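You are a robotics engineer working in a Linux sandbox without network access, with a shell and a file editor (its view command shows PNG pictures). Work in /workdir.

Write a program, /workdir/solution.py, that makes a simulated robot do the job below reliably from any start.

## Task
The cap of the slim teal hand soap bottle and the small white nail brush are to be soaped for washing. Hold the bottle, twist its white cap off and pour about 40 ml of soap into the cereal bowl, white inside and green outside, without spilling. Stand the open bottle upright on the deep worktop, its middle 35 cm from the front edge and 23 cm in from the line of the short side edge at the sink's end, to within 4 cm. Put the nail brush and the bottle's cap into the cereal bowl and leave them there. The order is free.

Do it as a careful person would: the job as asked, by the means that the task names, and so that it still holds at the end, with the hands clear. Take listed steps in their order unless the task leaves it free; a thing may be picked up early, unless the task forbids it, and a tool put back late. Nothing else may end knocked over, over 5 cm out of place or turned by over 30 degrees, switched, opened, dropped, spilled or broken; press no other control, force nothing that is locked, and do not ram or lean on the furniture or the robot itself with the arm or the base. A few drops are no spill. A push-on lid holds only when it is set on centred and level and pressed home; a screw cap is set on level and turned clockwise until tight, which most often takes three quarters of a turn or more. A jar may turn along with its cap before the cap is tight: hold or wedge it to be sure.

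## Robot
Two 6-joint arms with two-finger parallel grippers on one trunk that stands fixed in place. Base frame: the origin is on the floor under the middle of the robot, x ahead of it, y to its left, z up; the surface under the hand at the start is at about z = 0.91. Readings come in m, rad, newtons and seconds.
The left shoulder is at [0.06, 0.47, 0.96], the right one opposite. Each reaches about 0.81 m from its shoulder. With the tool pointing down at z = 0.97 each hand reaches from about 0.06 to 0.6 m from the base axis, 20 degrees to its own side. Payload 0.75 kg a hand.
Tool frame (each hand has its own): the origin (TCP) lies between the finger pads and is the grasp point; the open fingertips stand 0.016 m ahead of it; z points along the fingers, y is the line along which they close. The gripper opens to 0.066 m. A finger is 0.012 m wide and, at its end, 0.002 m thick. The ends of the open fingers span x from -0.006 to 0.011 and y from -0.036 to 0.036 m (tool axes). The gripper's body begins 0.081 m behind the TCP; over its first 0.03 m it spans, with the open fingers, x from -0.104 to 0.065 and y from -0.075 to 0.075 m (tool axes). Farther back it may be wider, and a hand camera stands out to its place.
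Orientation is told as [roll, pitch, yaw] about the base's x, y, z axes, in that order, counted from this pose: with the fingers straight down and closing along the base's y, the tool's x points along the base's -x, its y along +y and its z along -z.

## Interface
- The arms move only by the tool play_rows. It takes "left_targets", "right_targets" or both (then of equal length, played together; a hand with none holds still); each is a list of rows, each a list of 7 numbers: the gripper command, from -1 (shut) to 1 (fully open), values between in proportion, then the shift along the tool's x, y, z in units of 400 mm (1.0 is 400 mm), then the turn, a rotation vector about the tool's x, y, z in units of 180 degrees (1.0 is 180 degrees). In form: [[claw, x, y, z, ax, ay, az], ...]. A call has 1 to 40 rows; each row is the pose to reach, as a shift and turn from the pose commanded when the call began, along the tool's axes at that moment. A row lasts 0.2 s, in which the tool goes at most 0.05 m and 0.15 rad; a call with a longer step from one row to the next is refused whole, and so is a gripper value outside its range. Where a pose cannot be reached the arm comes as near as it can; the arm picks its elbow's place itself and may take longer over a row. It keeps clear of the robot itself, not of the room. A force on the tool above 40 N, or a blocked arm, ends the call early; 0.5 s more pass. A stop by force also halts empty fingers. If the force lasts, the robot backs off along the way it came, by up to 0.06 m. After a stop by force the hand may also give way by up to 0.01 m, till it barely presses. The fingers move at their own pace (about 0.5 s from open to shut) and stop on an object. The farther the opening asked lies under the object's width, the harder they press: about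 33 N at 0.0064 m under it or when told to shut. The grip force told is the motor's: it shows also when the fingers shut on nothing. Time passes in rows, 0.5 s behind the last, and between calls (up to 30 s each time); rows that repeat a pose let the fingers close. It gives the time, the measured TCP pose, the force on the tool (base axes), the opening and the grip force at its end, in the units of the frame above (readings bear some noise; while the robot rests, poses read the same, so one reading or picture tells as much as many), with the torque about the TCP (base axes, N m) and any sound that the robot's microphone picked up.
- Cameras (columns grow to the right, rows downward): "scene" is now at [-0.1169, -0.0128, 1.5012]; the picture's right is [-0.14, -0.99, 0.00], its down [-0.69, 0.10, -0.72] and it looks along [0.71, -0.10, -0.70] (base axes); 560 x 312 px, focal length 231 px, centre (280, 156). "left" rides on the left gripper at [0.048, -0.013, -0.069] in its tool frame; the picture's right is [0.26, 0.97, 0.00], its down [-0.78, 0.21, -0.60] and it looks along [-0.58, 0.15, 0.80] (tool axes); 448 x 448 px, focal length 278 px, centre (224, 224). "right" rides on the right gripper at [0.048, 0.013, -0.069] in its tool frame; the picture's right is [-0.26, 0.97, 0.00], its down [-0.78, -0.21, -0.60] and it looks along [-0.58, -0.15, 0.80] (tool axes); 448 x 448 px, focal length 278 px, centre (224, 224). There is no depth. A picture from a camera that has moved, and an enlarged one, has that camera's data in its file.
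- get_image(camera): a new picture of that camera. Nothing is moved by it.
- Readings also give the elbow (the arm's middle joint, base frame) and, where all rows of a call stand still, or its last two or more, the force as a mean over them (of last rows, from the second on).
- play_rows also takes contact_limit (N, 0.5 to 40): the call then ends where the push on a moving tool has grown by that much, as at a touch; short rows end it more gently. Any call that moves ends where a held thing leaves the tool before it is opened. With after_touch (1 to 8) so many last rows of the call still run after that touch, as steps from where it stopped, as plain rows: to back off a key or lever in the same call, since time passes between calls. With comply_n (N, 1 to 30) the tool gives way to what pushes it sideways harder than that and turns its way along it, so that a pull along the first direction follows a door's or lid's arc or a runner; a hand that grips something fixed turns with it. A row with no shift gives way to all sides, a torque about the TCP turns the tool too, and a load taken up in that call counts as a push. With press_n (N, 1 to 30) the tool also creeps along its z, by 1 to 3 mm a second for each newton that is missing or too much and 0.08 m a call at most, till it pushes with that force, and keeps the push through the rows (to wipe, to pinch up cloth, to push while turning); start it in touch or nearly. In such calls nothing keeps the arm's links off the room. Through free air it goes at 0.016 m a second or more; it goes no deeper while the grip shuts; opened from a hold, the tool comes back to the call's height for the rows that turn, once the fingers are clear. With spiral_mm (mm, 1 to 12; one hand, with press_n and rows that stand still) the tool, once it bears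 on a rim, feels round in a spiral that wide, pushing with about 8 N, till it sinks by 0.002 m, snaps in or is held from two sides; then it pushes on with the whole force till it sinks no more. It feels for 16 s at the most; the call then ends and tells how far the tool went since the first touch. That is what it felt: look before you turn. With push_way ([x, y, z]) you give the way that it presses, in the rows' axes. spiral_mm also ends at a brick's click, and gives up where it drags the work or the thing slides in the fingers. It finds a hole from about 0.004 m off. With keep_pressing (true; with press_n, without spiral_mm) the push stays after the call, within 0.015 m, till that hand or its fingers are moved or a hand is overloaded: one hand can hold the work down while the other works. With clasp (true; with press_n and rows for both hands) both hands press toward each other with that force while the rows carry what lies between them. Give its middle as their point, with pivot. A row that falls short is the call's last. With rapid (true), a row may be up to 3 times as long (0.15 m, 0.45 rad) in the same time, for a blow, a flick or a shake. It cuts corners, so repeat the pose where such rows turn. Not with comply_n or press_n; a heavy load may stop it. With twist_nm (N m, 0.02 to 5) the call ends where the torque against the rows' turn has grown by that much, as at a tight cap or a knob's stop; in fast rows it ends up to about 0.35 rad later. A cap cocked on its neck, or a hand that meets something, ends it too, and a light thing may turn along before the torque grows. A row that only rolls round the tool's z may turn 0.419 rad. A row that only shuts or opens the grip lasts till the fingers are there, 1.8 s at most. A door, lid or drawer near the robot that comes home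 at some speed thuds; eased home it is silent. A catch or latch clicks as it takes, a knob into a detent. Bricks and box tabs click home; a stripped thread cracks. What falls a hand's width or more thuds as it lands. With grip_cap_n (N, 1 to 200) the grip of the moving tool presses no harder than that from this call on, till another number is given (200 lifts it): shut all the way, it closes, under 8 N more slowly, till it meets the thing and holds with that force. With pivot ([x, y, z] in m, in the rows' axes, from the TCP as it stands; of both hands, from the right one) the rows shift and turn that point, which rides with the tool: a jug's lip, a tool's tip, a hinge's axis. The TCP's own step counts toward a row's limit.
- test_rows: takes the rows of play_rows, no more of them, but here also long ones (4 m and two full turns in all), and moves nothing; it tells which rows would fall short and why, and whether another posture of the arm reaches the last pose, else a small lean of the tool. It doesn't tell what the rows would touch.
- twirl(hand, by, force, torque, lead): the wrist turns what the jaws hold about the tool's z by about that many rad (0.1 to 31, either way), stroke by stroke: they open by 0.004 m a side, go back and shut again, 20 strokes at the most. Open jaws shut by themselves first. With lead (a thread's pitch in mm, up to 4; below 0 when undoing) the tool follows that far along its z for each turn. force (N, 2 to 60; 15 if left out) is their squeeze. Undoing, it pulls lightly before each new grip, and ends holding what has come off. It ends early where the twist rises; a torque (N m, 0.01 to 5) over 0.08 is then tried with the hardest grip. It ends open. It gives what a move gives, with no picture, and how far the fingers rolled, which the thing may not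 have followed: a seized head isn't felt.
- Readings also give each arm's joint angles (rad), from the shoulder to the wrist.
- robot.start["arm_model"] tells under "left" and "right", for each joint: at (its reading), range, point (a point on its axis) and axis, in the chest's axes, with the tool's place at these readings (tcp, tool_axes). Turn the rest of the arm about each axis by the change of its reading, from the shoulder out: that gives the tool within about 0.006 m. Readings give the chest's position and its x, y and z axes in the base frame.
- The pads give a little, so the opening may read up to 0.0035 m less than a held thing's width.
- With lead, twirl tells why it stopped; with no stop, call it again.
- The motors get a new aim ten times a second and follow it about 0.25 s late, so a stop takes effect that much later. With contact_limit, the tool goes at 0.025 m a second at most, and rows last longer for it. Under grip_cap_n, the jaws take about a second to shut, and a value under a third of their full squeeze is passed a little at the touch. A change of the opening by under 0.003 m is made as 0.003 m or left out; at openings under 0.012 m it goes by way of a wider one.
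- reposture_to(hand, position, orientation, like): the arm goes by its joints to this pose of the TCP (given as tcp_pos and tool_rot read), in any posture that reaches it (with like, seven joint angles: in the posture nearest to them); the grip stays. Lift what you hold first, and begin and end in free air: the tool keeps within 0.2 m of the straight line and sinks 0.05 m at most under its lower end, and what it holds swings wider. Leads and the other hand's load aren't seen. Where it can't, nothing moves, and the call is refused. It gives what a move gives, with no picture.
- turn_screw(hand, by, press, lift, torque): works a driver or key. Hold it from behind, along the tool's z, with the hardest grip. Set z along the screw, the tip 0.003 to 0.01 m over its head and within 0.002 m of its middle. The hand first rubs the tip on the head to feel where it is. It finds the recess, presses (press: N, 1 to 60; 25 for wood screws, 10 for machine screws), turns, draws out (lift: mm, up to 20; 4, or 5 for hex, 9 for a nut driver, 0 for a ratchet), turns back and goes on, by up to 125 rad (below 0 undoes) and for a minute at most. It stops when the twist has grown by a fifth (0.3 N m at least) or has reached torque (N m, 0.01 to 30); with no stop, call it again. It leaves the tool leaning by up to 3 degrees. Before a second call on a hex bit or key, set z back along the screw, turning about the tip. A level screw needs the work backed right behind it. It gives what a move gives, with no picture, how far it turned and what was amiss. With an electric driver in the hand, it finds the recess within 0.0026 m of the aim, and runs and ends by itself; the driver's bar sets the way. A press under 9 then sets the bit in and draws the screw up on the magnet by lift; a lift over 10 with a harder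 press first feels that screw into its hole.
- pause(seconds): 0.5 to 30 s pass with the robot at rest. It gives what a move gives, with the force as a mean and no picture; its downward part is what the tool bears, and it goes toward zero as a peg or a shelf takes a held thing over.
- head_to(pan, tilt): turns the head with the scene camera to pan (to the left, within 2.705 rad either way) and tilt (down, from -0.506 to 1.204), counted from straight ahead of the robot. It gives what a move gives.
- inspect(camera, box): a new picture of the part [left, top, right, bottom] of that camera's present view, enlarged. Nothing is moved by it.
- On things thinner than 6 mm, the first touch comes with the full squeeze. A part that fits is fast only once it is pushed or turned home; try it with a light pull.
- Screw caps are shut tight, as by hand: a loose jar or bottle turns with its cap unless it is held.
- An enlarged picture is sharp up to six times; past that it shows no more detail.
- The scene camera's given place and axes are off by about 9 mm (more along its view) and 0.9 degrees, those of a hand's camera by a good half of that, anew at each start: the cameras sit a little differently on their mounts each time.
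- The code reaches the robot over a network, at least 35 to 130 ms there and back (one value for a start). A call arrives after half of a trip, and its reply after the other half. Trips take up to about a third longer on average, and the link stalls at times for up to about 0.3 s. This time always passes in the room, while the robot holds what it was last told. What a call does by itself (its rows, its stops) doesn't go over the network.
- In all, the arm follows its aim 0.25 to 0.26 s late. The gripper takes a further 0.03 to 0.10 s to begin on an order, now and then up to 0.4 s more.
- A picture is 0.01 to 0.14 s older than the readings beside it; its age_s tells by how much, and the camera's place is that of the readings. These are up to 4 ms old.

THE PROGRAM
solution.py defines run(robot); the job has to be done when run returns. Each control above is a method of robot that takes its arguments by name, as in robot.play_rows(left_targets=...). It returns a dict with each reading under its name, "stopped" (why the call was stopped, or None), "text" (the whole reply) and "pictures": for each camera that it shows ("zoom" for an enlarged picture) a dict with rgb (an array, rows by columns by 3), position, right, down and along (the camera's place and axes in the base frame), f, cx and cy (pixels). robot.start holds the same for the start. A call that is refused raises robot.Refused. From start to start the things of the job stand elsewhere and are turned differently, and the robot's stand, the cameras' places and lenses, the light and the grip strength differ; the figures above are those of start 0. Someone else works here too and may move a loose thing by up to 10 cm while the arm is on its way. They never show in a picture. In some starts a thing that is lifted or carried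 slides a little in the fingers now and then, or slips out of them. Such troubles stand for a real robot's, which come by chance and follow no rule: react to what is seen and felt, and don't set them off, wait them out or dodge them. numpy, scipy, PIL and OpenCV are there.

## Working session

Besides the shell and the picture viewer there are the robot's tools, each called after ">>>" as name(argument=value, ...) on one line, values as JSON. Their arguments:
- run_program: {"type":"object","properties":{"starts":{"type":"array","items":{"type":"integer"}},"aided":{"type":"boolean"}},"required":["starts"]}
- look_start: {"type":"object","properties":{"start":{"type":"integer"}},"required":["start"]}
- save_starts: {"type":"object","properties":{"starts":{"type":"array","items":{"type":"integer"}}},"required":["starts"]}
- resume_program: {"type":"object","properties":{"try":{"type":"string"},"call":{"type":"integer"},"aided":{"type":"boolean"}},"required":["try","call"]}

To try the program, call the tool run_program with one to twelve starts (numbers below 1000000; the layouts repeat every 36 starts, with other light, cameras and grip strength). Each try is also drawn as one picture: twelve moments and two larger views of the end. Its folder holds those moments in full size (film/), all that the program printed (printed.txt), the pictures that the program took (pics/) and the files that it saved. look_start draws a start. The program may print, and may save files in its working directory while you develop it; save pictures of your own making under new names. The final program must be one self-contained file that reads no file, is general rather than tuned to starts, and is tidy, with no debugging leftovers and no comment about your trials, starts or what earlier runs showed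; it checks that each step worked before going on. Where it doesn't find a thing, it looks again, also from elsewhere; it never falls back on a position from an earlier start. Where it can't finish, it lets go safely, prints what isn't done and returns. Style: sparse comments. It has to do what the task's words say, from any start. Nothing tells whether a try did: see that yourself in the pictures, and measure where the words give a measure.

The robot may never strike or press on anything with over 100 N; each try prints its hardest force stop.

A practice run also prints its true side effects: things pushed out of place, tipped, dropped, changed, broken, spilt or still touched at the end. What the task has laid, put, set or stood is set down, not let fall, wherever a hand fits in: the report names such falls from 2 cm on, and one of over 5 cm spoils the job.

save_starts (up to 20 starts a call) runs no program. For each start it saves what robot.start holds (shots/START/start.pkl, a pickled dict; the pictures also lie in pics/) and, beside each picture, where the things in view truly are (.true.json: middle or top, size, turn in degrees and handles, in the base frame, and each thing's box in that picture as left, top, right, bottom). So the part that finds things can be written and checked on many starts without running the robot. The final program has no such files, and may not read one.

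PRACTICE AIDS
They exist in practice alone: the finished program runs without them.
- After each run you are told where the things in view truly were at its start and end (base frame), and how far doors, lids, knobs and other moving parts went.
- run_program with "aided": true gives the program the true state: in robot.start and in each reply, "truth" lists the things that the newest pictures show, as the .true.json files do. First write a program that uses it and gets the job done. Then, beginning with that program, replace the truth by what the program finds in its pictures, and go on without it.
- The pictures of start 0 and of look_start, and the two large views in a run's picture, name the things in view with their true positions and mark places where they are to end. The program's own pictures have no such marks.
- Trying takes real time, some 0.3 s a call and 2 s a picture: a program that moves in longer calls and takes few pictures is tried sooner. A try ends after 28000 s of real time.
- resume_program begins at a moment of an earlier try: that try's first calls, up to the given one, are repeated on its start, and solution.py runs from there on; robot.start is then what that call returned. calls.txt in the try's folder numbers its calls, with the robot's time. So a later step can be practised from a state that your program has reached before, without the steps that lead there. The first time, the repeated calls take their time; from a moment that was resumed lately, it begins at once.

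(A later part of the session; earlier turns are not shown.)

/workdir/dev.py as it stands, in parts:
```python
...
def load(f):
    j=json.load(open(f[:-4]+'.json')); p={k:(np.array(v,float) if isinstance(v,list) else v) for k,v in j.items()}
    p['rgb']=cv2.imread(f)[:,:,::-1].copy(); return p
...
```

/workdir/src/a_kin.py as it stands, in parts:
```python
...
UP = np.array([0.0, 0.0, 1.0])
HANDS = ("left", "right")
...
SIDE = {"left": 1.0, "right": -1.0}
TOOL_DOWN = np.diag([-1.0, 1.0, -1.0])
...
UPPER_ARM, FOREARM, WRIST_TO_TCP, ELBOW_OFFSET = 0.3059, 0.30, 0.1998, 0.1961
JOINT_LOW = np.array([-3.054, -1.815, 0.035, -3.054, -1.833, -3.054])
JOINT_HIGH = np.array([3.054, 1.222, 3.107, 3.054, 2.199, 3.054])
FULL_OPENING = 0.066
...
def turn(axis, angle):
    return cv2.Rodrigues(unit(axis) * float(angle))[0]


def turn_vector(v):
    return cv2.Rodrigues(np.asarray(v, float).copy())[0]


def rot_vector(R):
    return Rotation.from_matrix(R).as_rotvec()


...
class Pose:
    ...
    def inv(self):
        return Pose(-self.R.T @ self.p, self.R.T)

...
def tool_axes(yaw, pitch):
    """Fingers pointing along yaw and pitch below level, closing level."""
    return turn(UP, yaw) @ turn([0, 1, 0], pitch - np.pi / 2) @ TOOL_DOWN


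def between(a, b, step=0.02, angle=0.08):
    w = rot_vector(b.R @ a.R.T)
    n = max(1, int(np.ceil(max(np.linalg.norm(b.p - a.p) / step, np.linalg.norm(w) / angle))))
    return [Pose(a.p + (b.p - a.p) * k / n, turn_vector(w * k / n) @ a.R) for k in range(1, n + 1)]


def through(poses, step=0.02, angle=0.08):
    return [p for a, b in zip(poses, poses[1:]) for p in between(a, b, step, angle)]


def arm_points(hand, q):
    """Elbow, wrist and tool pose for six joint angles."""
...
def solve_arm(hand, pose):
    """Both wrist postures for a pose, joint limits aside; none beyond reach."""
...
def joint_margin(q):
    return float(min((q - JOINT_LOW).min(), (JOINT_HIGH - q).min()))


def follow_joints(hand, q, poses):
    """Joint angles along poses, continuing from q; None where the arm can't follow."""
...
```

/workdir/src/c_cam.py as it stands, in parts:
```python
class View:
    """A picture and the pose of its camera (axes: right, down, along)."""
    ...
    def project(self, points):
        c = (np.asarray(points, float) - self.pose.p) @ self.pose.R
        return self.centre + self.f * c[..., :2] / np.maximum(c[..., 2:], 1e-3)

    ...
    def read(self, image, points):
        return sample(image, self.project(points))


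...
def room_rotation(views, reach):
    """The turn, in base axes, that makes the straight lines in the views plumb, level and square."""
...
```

```bash
cd /workdir; cat > src/b_arm.py <<'E'


JOINT_FRICTION = np.array([0.003, 0.0145, 0.0075, 0.004, 0.004, 0.004])


def joint_sag(q):
    return np.array([0, 0.012 + 0.018 * np.sin(q[1] + ELBOW_OFFSET), 0.009, 0, 0.001, 0])


class Arm:
    """One arm: where it is, where it is meant to be, and the lead its soft joints need."""

    def __init__(self, hand, state):
        self.hand, self.state = hand, state
        self.zero = np.zeros(6)
        self.lean = np.zeros(6)
        self.trim = np.zeros(6)
        self.command = self.reading()
        self.aim = self.joints()
        self.grip = 1.0

    def reading(self):
        R = Rotation.from_euler("xyz", self.state[self.hand + "_tool_rot"]).as_matrix()
        return Pose(self.state[self.hand + "_tcp_pos"], R @ TOOL_DOWN)

    def joints(self):
        return np.delete(np.array(self.state[self.hand + "_joint angles"], float), 2) + self.zero

    def error(self):
        """Takes poses as the motors read them to where they truly are."""
        q = self.joints()
        return arm_points(self.hand, q)[2] * arm_points(self.hand, q - self.zero)[2].inv()

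    def pose(self):
        return self.error() * self.reading()

    def aimed(self):
        return arm_points(self.hand, self.aim)[2]

    def width(self):
        return self.state[self.hand + "_width"]

    def led(self, q):
        motor = q - self.zero - joint_sag(q) + JOINT_FRICTION * self.lean + self.trim
        return arm_points(self.hand, np.clip(motor, JOINT_LOW + 0.005, JOINT_HIGH - 0.005))[2]

    def commands(self, joint_path):
        out = [self.command]
        for q in joint_path:
            self.lean = np.clip(self.lean + (q - self.aim) / 0.002, -1, 1)
            self.trim *= np.exp(-np.abs(q - self.aim) / 0.3)
            self.aim = np.array(q)
            out.append(self.led(q))
        return through(out, 0.048, 0.144)

    def rows(self, poses):
        back = self.command.inv()
        steps = [back * p for p in poses]
        return [[float(self.grip), *map(float, s.p / 0.4), *map(float, rot_vector(s.R) / np.pi)] for s in steps]

    def resume_from_reading(self):
        self.command, self.aim = self.reading(), self.joints()
        self.lean, self.trim = np.zeros(6), np.zeros(6)


class Blocked(Exception):
    pass


class Body:
    """The robot's controls, in true base coordinates."""

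    def __init__(self, robot):
        self.robot = robot
        self.state = dict(robot.start)
        self.arms = {h: Arm(h, self.state) for h in HANDS}

    def call(self, control, **arguments):
        reply = getattr(self.robot, control)(**arguments)
        self.state.update(reply)
        return reply

    def play(self, joint_paths, **options):
        """Plays joint paths as rows; returns why the robot stopped short, or None."""
        paths = {h: self.arms[h].commands(q) for h, q in joint_paths.items()}
        n = max(len(p) for p in paths.values())
        paths = {h: p + [p[-1]] * (n - len(p)) for h, p in paths.items()}
        for i in range(0, n, 40):
            rows = {h + "_targets": self.arms[h].rows(p[i:i + 40]) for h, p in paths.items()}
            stopped = self.call("play_rows", **rows, **options)["stopped"]
            for h, p in paths.items():
                self.arms[h].command = p[i:i + 40][-1]
                if stopped:
                    self.arms[h].resume_from_reading()
            if stopped:
                return stopped
        return None

    def move(self, hand, *poses, step=0.03, angle=0.11, **options):
        arm = self.arms[hand]
        path = follow_joints(hand, arm.aim, through([arm.aimed(), *poses], step, angle))
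        if path is None:
            raise Blocked(f"the {hand} arm can't follow its path")
        return self.play({hand: path}, **options)

    def settle(self, hand, tolerance=0.0015, tries=3):
        """Takes up what lag is left, joint by joint."""
        arm = self.arms[hand]
        for _ in range(tries):
            now, goal = arm.pose(), arm.aimed()
            if np.linalg.norm(goal.p - now.p) < tolerance and np.linalg.norm(rot_vector(goal.R @ now.R.T)) < 0.012:
                return
            q = follow_joints(hand, arm.joints(), [now])
            lag = arm.aim - (arm.joints() if q is None or abs(arm.aim[4]) < 0.1 else q[0])
            lag[np.abs(lag) < 0.0012] = 0
            if abs(arm.aim[4]) < 0.1:
                lag[3], lag[5] = 0, lag[3] + lag[5]
            arm.trim = np.clip(arm.trim + lag * np.where(lag * arm.lean > 0, 0.9, 0.5), -0.04, 0.04)
            arm.lean = np.where(lag == 0, arm.lean, np.sign(lag))
            self.play({hand: [arm.aim]})

    def set_grip(self, hand, width, **options):
        arm = self.arms[hand]
        arm.grip = float(np.clip(2 * width / FULL_OPENING - 1, -1, 1))
        self.call("play_rows", **{hand + "_targets": arm.rows([arm.command] * 2)}, **options)
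        return arm.width()

    def reposture(self, hand, q):
        arm = self.arms[hand]
        arm.lean, arm.trim = np.sign(q - arm.aim), np.zeros(6)
        pose = arm.led(q)
        angles = Rotation.from_matrix(pose.R @ TOOL_DOWN).as_euler("xyz")
        stopped = self.call("reposture_to", hand=hand, position=[float(a) for a in pose.p],
                            orientation=[float(a) for a in angles],
                            like=[float(a) for a in np.insert(q - arm.zero, 2, 0.0)])["stopped"]
        arm.command, arm.aim = pose, np.array(q)
        if stopped:
            arm.resume_from_reading()
        return stopped
E
cat > e5.py <<'E'
import pickle
def run(robot):
    B=Body(robot); rng=np.random.default_rng(2); log=[]
    T={t['name']:t for t in robot.start['truth']}
    park={h:Pose([0.25,0.5*SIDE[h],1.16],tool_axes(0,1.4)) for h in HANDS}
    for h in HANDS: B.move(h,park[h])
    B.call('head_to',pan=0.0,tilt=0.75)
    r=B.call('get_image',camera='scene'); S=View(r['pictures']['scene'])
    T.update({t['name']:t for t in r['truth']})
    def z(P,k):
        u,v=S.project(P); r=B.call('inspect',camera='scene',box=[float(x) for x in (u-280/k,v-156/k,u+280/k,v+156/k)])
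        return r['pictures']['zoom']
    shots={'scene':r['pictures']['scene'],'wide':z([0.48,T['deep worktop']['top'][1]-0.4,0.93],2.1)}
    for n in ('hand soap bottle','cereal bowl','nail brush'): shots[n]=z(T[n]['centre'],5)
    errs=[]
    for h in HANDS:
        a=B.arms[h]
        for k in range(9):
            while True:
                P=Pose([rng.uniform(.28,.5),SIDE[h]*rng.uniform(-.05,.3),rng.uniform(1.14,1.2)],tool_axes(-SIDE[h]*rng.uniform(-0.2,1.3),rng.uniform(0.2,1.5)))
                P=Pose(P.p,P.R@turn(UP,rng.normal(0,0.4)))
                q=follow_joints(h,a.aim,between(a.aimed(),P))
                if q is not None and min(joint_margin(x) for x in q)>0.1 and q[:,2].min()>0.5: break
            s=B.move(h,P)
            if s: print(s)
            e=a.pose().p-P.p; B.settle(h); errs.append(np.r_[e,a.pose().p-P.p])
            r=B.call('get_image',camera=h)
            log.append((h,a.joints(),a.reading().p,a.reading().R,r['pictures'][h],r['truth']))
        B.reposture(h,solve_arm(h,park[h])[0])
    print('rms err after move / settle',np.round(1000*np.sqrt(np.mean(np.square(errs),0)),1),np.round(1000*np.abs(errs).max(0),1))
    pickle.dump((T,shots,log),open('log.pkl','wb'))
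E
cat src/a_kin.py src/b_arm.py src/c_cam.py e5.py > solution.py
```

```text
(no output)
```

>>> run_program(starts=[10,13,19,28], aided=true)

```text
start 10: the program ran to its end; ended at 88 s after 82 calls; force stops 0; side effects: none; picture: runs/011_start10/film.png
truly, at the start (base frame, m): hand soap bottle middle [0.553, 0.175, 0.991], turned 81.0 degrees; cereal bowl middle [0.374, 0.042, 0.944], turned 99.0 degrees; deep worktop top [0.64, 0.52, 0.91], turned -90.0 degrees; nail brush middle [0.395, 0.322, 0.929], turned 50.0 degrees; lid middle [0.553, 0.175, 1.068], turned 81.0 degrees; cucumber end middle [0.575, 0.335, 0.933], turned -90.0 degrees; carrot top middle [0.6, 0.29, 0.933], turned -90.0 degrees; scrubbing brush middle [0.37, 0.543, 0.952], turned -90.0 degrees
truly, at the end (base frame, m): hand soap bottle middle [0.553, 0.175, 0.991], turned 81.0 degrees; cereal bowl middle [0.374, 0.042, 0.944], turned 99.0 degrees; deep worktop top [0.64, 0.52, 0.91], turned -90.0 degrees; nail brush middle [0.395, 0.322, 0.929], turned 50.0 degrees; lid middle [0.553, 0.175, 1.068], turned 81.0 degrees; scrubbing brush middle [0.37, 0.543, 0.952], turned -90.0 degrees; mug middle [0.37, 0.682, 0.957], turned -90.0 degrees; potato middle [0.585, 0.435, 0.939], turned -70.0 degrees; mug middle [0.37, 0.832, 0.957], turned -90.0 degrees; cucumber end middle [0.575, 0.335, 0.933], turned -90.0 degrees
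truly, parts that move: cutlery drawer slides from 0 (shut) to 420 (open) mm: 0 at the start, 0 to 0 on the way, 0 at the end; kettle lid turns from 0 (shut) to 82 (open) degrees: -0 at the start, -0 to -0 on the way, -0 at the end
rms err after move / settle [1.8 1.4 5.7 0.9 0.7 1.5] [ 3.1  3.7 11.   1.9  1.9  3.4]

start 13: the program ran to its end; ended at 87 s after 83 calls; force stops 0; side effects: none; picture: runs/011_start13/film.png
truly, at the start (base frame, m): hand soap bottle middle [0.6, -0.079, 0.991], turned -84.0 degrees; cereal bowl middle [0.429, -0.211, 0.944], turned 31.0 degrees; deep worktop top [0.69, 0.32, 0.91], turned -90.0 degrees; nail brush middle [0.477, 0.035, 0.929], turned 88.0 degrees; lid middle [0.6, -0.079, 1.068], turned -84.0 degrees; mug middle [0.42, 0.482, 0.957], turned -90.0 degrees; scrubbing brush middle [0.42, 0.343, 0.952], turned -90.0 degrees; mug middle [0.42, 0.632, 0.957], turned -90.0 degrees; tumbler middle [0.42, 0.8, 0.956], turned -90.0 degrees; side plate middle [0.663, 0.49, 0.92], turned -90.0 degrees
truly, at the end (base frame, m): hand soap bottle middle [0.6, -0.079, 0.991], turned -84.0 degrees; cereal bowl middle [0.429, -0.211, 0.944], turned 31.0 degrees; deep worktop top [0.69, 0.32, 0.91], turned -90.0 degrees; nail brush middle [0.477, 0.035, 0.929], turned 88.0 degrees; lid middle [0.6, -0.079, 1.068], turned -84.0 degrees; mug middle [0.42, 0.482, 0.957], turned -90.0 degrees; mug middle [0.42, 0.632, 0.957], turned -90.0 degrees; scrubbing brush middle [0.42, 0.343, 0.952], turned -90.0 degrees; tumbler middle [0.42, 0.8, 0.956], turned -90.0 degrees
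truly, parts that move: cutlery drawer slides from 0 (shut) to 420 (open) mm: 0 at the start, 0 to 0 on the way, 0 at the end; kettle lid turns from 0 (shut) to 82 (open) degrees: -0 at the start, -0 to -0 on the way, -0 at the end
rms err after move / settle [1.8 2.  6.  0.9 0.7 1.3] [ 3.6  3.9 12.1  2.   1.1  3.6]

start 19: the program ran to its end; ended at 85 s after 81 calls; force stops 0; side effects: none; picture: runs/011_start19/film.png
truly, at the start (base frame, m): hand soap bottle middle [0.532, 0.068, 0.991], turned -37.0 degrees; cereal bowl middle [0.446, -0.144, 0.944], turned -121.0 degrees; deep worktop top [0.64, 0.42, 0.91], turned -90.0 degrees; nail brush middle [0.417, 0.212, 0.929], turned 138.0 degrees; lid middle [0.532, 0.068, 1.068], turned -37.0 degrees; scrubbing brush middle [0.37, 0.443, 0.952], turned -90.0 degrees; cucumber end middle [0.575, 0.235, 0.933], turned -90.0 degrees; carrot top middle [0.6, 0.19, 0.933], turned -90.0 degrees
truly, at the end (base frame, m): hand soap bottle middle [0.532, 0.068, 0.991], turned -37.0 degrees; cereal bowl middle [0.446, -0.144, 0.944], turned -121.0 degrees; deep worktop top [0.64, 0.42, 0.91], turned -90.0 degrees; nail brush middle [0.417, 0.212, 0.929], turned 138.0 degrees; lid middle [0.532, 0.068, 1.068], turned -37.0 degrees; scrubbing brush middle [0.37, 0.443, 0.952], turned -90.0 degrees; mug middle [0.37, 0.582, 0.957], turned -90.0 degrees; mug middle [0.37, 0.732, 0.957], turned -90.0 degrees; potato middle [0.585, 0.335, 0.939], turned -70.0 degrees
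truly, parts that move: cutlery drawer slides from 0 (shut) to 420 (open) mm: 0 at the start, 0 to 0 on the way, 0 at the end; kettle lid turns from 0 (shut) to 82 (open) degrees: -0 at the start, -0 to -0 on the way, -0 at the end
rms err after move / settle [2.2 2.1 6.7 0.5 0.5 1. ] [ 5.4  4.7 13.2  1.   0.9  3. ]

start 28: the program ran to its end; ended at 97 s after 89 calls; force stops 0; side effects: none; picture: runs/011_start28/film.png
truly, at the start (base frame, m): hand soap bottle middle [0.564, 0.207, 0.991], turned 88.0 degrees; cereal bowl middle [0.401, 0.006, 0.944], turned -66.0 degrees; deep worktop top [0.69, 0.57, 0.91], turned -90.0 degrees; nail brush middle [0.405, 0.274, 0.929], turned 118.0 degrees; lid middle [0.564, 0.207, 1.068], turned 88.0 degrees
truly, at the end (base frame, m): hand soap bottle middle [0.564, 0.207, 0.991], turned 88.0 degrees; cereal bowl middle [0.401, 0.006, 0.944], turned -66.0 degrees; deep worktop top [0.69, 0.57, 0.91], turned -90.0 degrees; nail brush middle [0.405, 0.274, 0.929], turned 118.0 degrees; lid middle [0.564, 0.207, 1.068], turned 88.0 degrees; scrubbing brush middle [0.42, 0.593, 0.952], turned -90.0 degrees; mug middle [0.42, 0.732, 0.957], turned -90.0 degrees; potato middle [0.635, 0.485, 0.939], turned -70.0 degrees
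truly, parts that move: cutlery drawer slides from 0 (shut) to 420 (open) mm: 0 at the start, 0 to 0 on the way, 0 at the end; kettle lid turns from 0 (shut) to 82 (open) degrees: -0 at the start, -0 to -0 on the way, -0 at the end
rms err after move / settle [1.7 1.2 5.7 1.1 0.7 1.7] [ 3.1  3.5 10.7  2.4  1.7  3.4]
```

```bash
cd /workdir; cat > t6.py <<'E'
import pickle,glob,json
exec(open('src/a_kin.py').read());exec(open('src/c_cam.py').read())
np.set_printoptions(suppress=True,linewidth=170,precision=2)
res={}
for run in sorted(glob.glob('runs/011_*')):
    T,shots,log=pickle.load(open(run+'/log.pkl','rb'))
    for h in HANDS:
        L=[l for l in log if l[0]==h]; obs=[]
        for _,q,p,R,pic,tr in L:
            v=View(pic); C=room_rotation([v],0.13)
            if C is not None: obs.append((q,C,v))
        def f(x):
            out=[]
            for q,C,v in obs:
                E=arm_points(h,q+x[:6])[2].R@arm_points(h,q)[2].R.T
                out+=list(rot_vector(E@v.pose.R@turn_vector(x[6:])@v.pose.R.T@C.T)/0.004)
            return np.r_[out,x[:6]/0.05,x[6:]/0.01]
        s=least_squares(f,np.zeros(9),loss='soft_l1')
        r=np.degrees(s.fun[:-9]*0.004).reshape(-1,3)
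        print(run[5:],h,len(obs),np.degrees(s.x),'res',np.linalg.norm(r,axis=1))
        d=np.array([arm_points(h,q+s.x[:6])[2].p-arm_points(h,q)[2].p for q,C,v in obs])*1000
        print('      tip shift',d.mean(0),d.std(0))
        res[run,h]=s.x
pickle.dump(res,open('off.pkl','wb'))
E
python3 t6.py
```

```text
011_start10 left 9 [-0.03 -0.07 -0.07  0.58 -2.   -5.83 -0.25 -0.15  0.02] res [0.07 0.38 0.11 0.04 0.1  0.46 0.08 0.16 0.04]
      tip shift [ 2.78 -4.21  3.68] [1.98 2.98 1.96]
011_start10 right 9 [-0.08 -0.06 -0.06  0.31 -1.32  1.66 -0.42 -0.7  -0.3 ] res [0.14 0.1  0.06 0.22 0.09 0.21 0.18 0.13 0.07]
      tip shift [1.6  2.7  2.75] [1.7  1.57 0.96]
011_start13 left 9 [-0.04  0.19  0.19 -0.04  0.72  1.42 -0.22 -0.27 -0.26] res [0.12 0.31 0.08 0.1  0.13 0.07 0.13 0.08 0.16]
      tip shift [-0.81  1.19 -3.58] [0.64 0.97 0.7 ]
011_start13 right 9 [-0.79 -0.11 -0.11  2.81 -1.1  -1.88  0.14 -0.3  -0.32] res [0.15 0.15 0.06 0.5  0.2  0.07 0.19 0.49 0.74]
      tip shift [1.8  2.03 0.91] [2.44 2.79 3.45]
011_start19 left 9 [-0.71 -0.31 -0.31  2.41 -1.13 -2.74 -0.11 -0.22 -0.05] res [0.19 0.48 0.31 0.16 0.14 0.14 0.09 0.53 0.35]
      tip shift [ 1.24 -2.15  5.51] [1.58 2.23 3.84]
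011_start19 right 9 [ 0.23 -0.1  -0.1  -0.42 -2.06  1.56  0.18 -0.15 -0.04] res [0.23 0.21 0.07 0.19 0.11 0.23 0.28 0.12 0.23]
      tip shift [1.53 4.83 5.41] [2.98 2.13 1.65]
011_start28 left 9 [ 0.42 -0.08 -0.08 -1.51 -0.03  6.3  -0.32  0.38  0.11] res [0.17 1.72 0.06 0.13 0.01 0.25 0.07 0.06 0.22]
      tip shift [0.27 0.74 1.62] [1.13 1.08 2.26]
011_start28 right 9 [-0.56 -0.17 -0.17  2.5  -2.15  0.74  0.33 -0.06 -0.  ] res [0.13 0.34 0.19 0.24 0.17 0.14 0.36 0.08 0.27]
      tip shift [2.07 4.89 3.89] [2.98 3.63 3.26]
```

```bash
cd /workdir; cat > t7.py <<'E'
import pickle,glob,json
exec(open('src/a_kin.py').read());exec(open('src/c_cam.py').read())
rows=[];rows2=[]
for run in sorted(glob.glob('runs/011_*')):
    T,shots,log=pickle.load(open(run+'/log.pkl','rb'))
    rows2.append(np.hstack([shots['wide']['rgb']]+[shots[n]['rgb'][:,110:450] for n in ('hand soap bottle','cereal bowl','nail brush')])[:,:,::-1])
    r=[]
    for h in HANDS:
        L=[l for l in log if l[0]==h]
        m=np.max([l[4]['rgb'] for l in L[:4]],0)[:,:,::-1]
        r.append(cv2.resize(m[110:290,70:400],None,fx=2,fy=2,interpolation=cv2.INTER_CUBIC)); print(L[0][4]['f'],end=' ')
    rows.append(np.hstack(r))
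cv2.imwrite('v/a.png',np.vstack(rows[:2]));cv2.imwrite('v/b.png',np.vstack(rows2))
E
python3 t7.py
```

```text
277.8 277.8 277.8 277.8 277.8 277.8 277.8 277.8 
```

View /workdir/v/a.png

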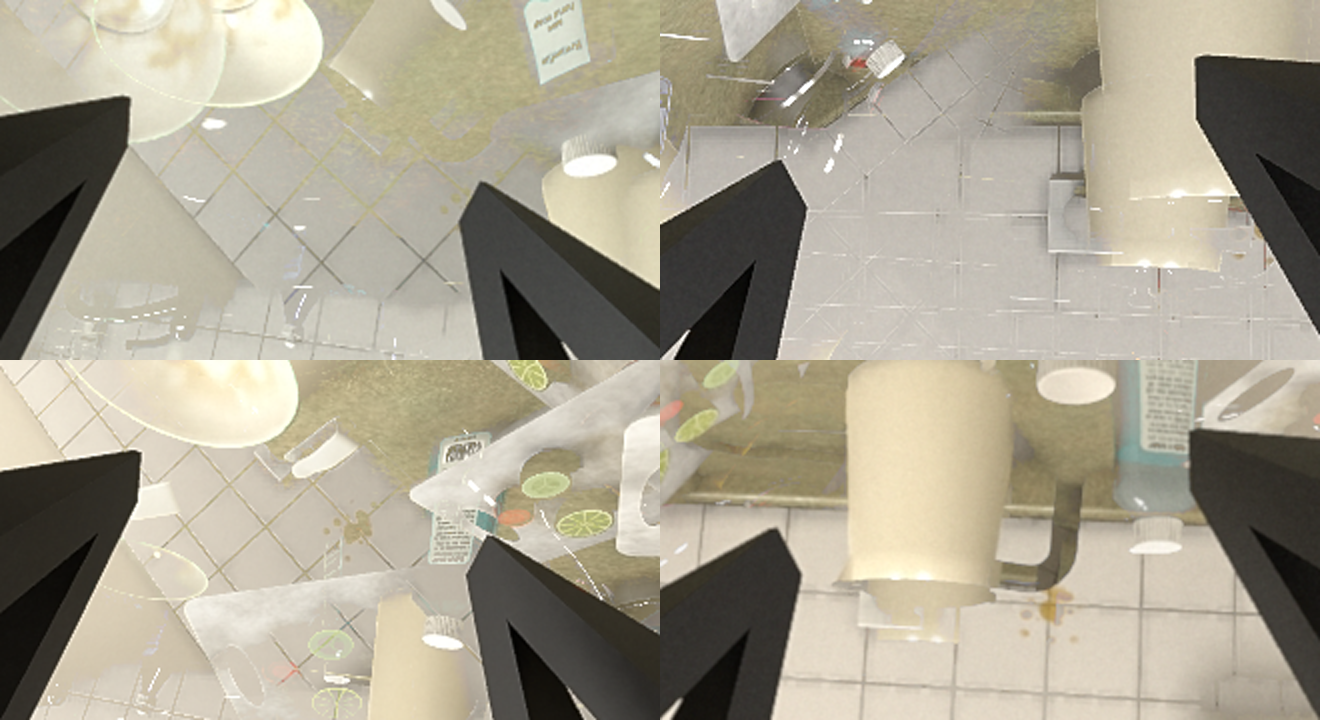

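View /workdir/v/b.png

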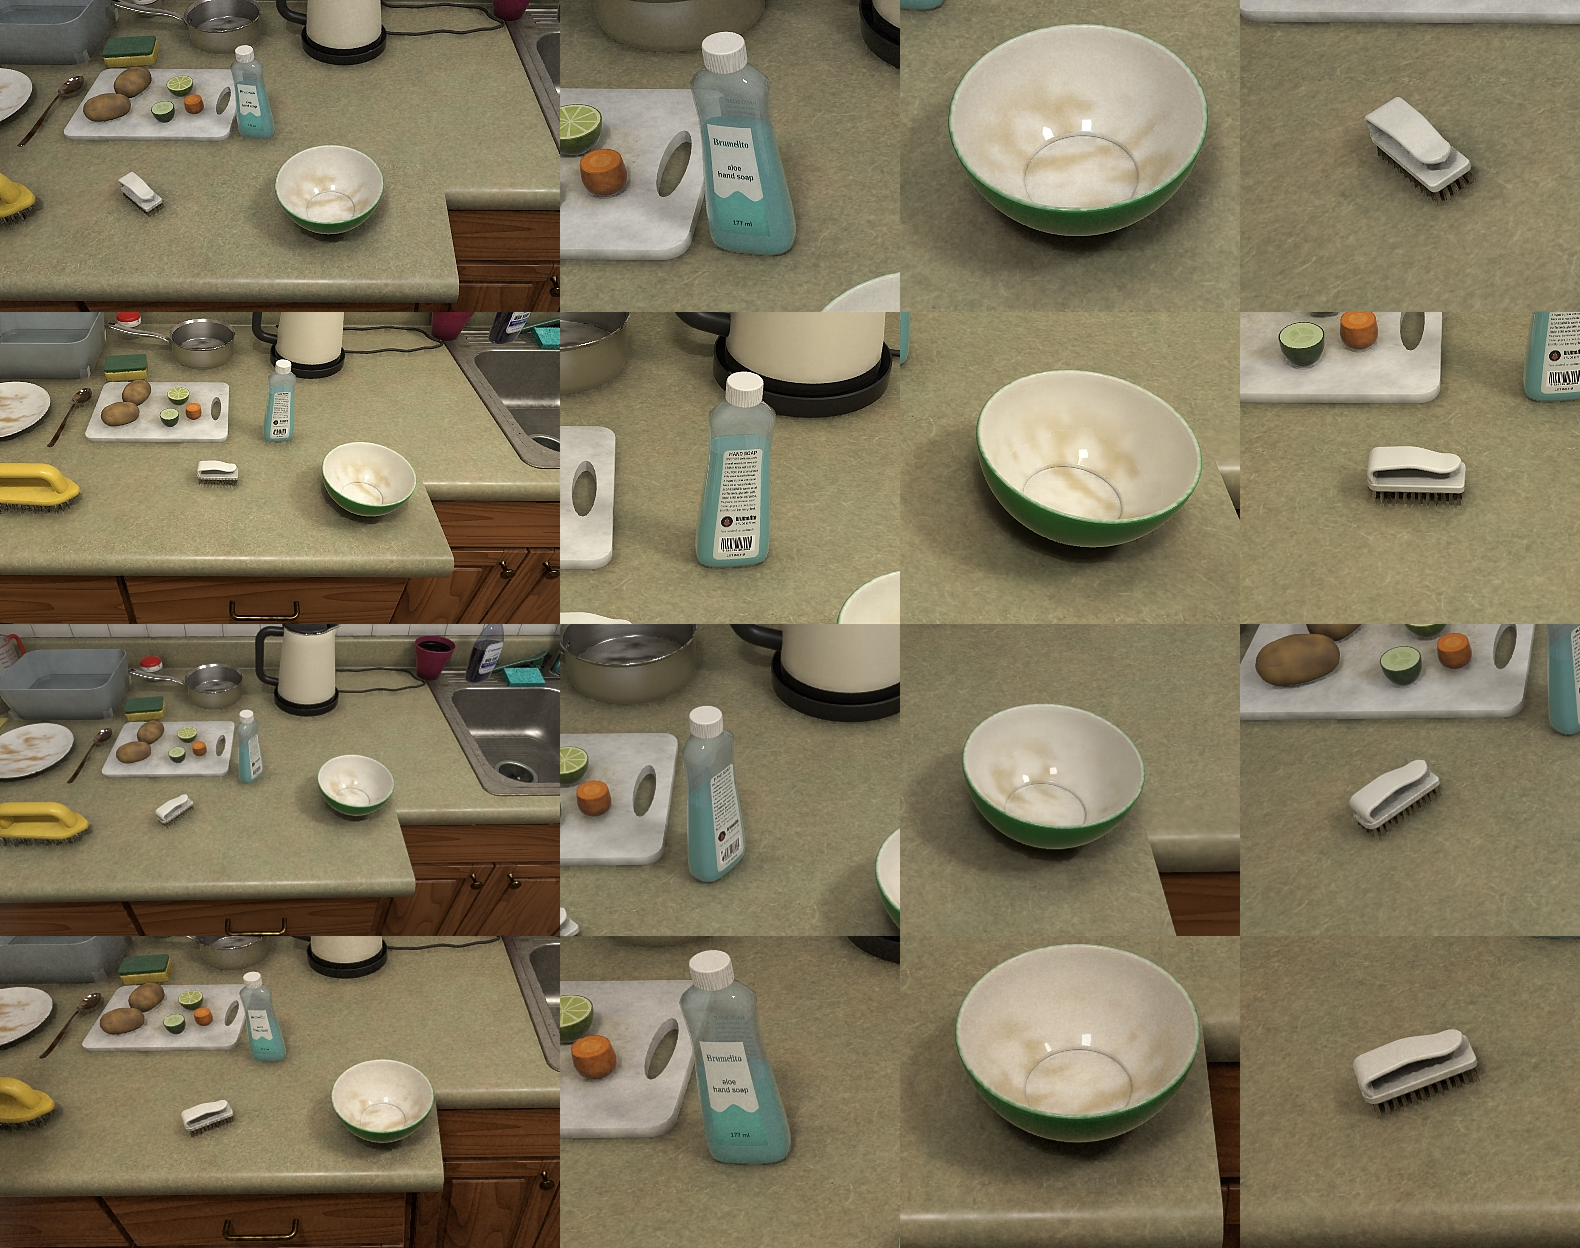

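```bash
cd /workdir && ls && ls runs && wc -l src/* && cat src/a_kin.py
```

```text
cal9.pkl
dev.py
e2.py
e3.py
e4.py
e5.py
lay.py
layouts.pkl
lst.py
lst2.py
mont.py
off.pkl
pics
runs
shots
solution.py
src
start0
t1.py
t2.py
t3.py
t4.py
t5.py
t6.py
t7.py
v
003_start5
004_start0
005_start0
006_start0
007_start0
008_start0
009_start0
010_start24
010_start7
011_start10
011_start13
011_start19
011_start28
  130 src/a_kin.py
  139 src/b_arm.py
   99 src/c_cam.py
   20 src/x_util.py
  388 total
import numpy as np
import cv2
from scipy import ndimage
from scipy.optimize import least_squares, minimize
from scipy.spatial.transform import Rotation

UP = np.array([0.0, 0.0, 1.0])
HANDS = ("left", "right")
OTHER = {"left": "right", "right": "left"}
SIDE = {"left": 1.0, "right": -1.0}
TOOL_DOWN = np.diag([-1.0, 1.0, -1.0])
SHOULDER = {h: np.array([0.06, 0.47 * SIDE[h], 0.96]) for h in HANDS}
UPPER_ARM, FOREARM, WRIST_TO_TCP, ELBOW_OFFSET = 0.3059, 0.30, 0.1998, 0.1961
JOINT_LOW = np.array([-3.054, -1.815, 0.035, -3.054, -1.833, -3.054])
JOINT_HIGH = np.array([3.054, 1.222, 3.107, 3.054, 2.199, 3.054])
FULL_OPENING = 0.066


def unit(v):
    v = np.asarray(v, float)
    return v / (np.linalg.norm(v) + 1e-12)


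def turn(axis, angle):
    return cv2.Rodrigues(unit(axis) * float(angle))[0]


def turn_vector(v):
    return cv2.Rodrigues(np.asarray(v, float).copy())[0]


def rot_vector(R):
    return Rotation.from_matrix(R).as_rotvec()


def heading(angle):
    return np.array([np.cos(angle), np.sin(angle), 0.0])


def wrap(angle, period=2 * np.pi):
    return (angle + period / 2) % period - period / 2


class Pose:
    def __init__(self, p, R):
        self.p, self.R = np.array(p, float), np.array(R, float)

    def __mul__(self, other):
        return Pose(self.p + self.R @ other.p, self.R @ other.R)

    def inv(self):
        return Pose(-self.R.T @ self.p, self.R.T)

    def apply(self, points):
        return np.asarray(points, float) @ self.R.T + self.p

    def shifted(self, d):
        return Pose(self.p + d, self.R)

    def backed(self, d):
        return Pose(self.p - d * self.R[:, 2], self.R)

    def turned(self, R, about=None):
        about = self.p if about is None else about
        return Pose(about + R @ (self.p - about), R @ self.R)


def tool_axes(yaw, pitch):
    """Fingers pointing along yaw and pitch below level, closing level."""
    return turn(UP, yaw) @ turn([0, 1, 0], pitch - np.pi / 2) @ TOOL_DOWN


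def between(a, b, step=0.02, angle=0.08):
    w = rot_vector(b.R @ a.R.T)
    n = max(1, int(np.ceil(max(np.linalg.norm(b.p - a.p) / step, np.linalg.norm(w) / angle))))
    return [Pose(a.p + (b.p - a.p) * k / n, turn_vector(w * k / n) @ a.R) for k in range(1, n + 1)]


def through(poses, step=0.02, angle=0.08):
    return [p for a, b in zip(poses, poses[1:]) for p in between(a, b, step, angle)]


def arm_points(hand, q):
    """Elbow, wrist and tool pose for six joint angles."""
    s = -SIDE[hand]
    waist = turn(UP, s * q[0])
    a = q[1] + ELBOW_OFFSET
    elbow = SHOULDER[hand] + waist @ np.array([np.sin(a), 0, np.cos(a)]) * UPPER_ARM
    fore = waist @ turn([0, 1, 0], q[1] + q[2])
    wrist = elbow + fore[:, 2] * FOREARM
    R = fore @ turn(UP, s * q[3]) @ turn([0, 1, 0], q[4]) @ turn(UP, s * q[5])
    return elbow, wrist, Pose(wrist + R[:, 2] * WRIST_TO_TCP, R)


def solve_arm(hand, pose):
    """Both wrist postures for a pose, joint limits aside; none beyond reach."""
    s = -SIDE[hand]
    w = pose.p - pose.R[:, 2] * WRIST_TO_TCP - SHOULDER[hand]
    d = np.linalg.norm(w)
    if not 0.1 < d < UPPER_ARM + FOREARM:
        return []
    yaw = np.arctan2(w[1], w[0])
    lean = np.arctan2(np.hypot(w[0], w[1]), w[2])
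    upper = lean - np.arccos((UPPER_ARM ** 2 + d * d - FOREARM ** 2) / (2 * UPPER_ARM * d))
    fore = lean + np.arccos((FOREARM ** 2 + d * d - UPPER_ARM ** 2) / (2 * FOREARM * d))
    cy, sy, cf, sf = np.cos(yaw), np.sin(yaw), np.cos(fore), np.sin(fore)
    M = np.array([[cy * cf, sy * cf, -sf], [-sy, cy, 0], [cy * sf, sy * sf, cf]]) @ pose.R
    bend = np.arccos(np.clip(M[2, 2], -1, 1))
    a, c = np.arctan2(M[1, 2], M[0, 2]), np.arctan2(M[2, 1], -M[2, 0])
    base = [s * yaw, upper - ELBOW_OFFSET, fore - upper + ELBOW_OFFSET]
    return [np.array(base + [s * a, bend, s * c]),
            np.array(base + [s * wrap(a + np.pi), -bend, s * wrap(c + np.pi)])]


def joint_margin(q):
    return float(min((q - JOINT_LOW).min(), (JOINT_HIGH - q).min()))


def follow_joints(hand, q, poses):
    """Joint angles along poses, continuing from q; None where the arm can't follow."""
    out = []
    for pose in poses:
        options = [q + wrap(s - q) for s in solve_arm(hand, pose)]
        if not options:
            return None
        q = min(options, key=lambda s: np.abs(s - q).sum())
        if joint_margin(q) < 0:
            return None
        out.append(q)
    return np.array(out)
```

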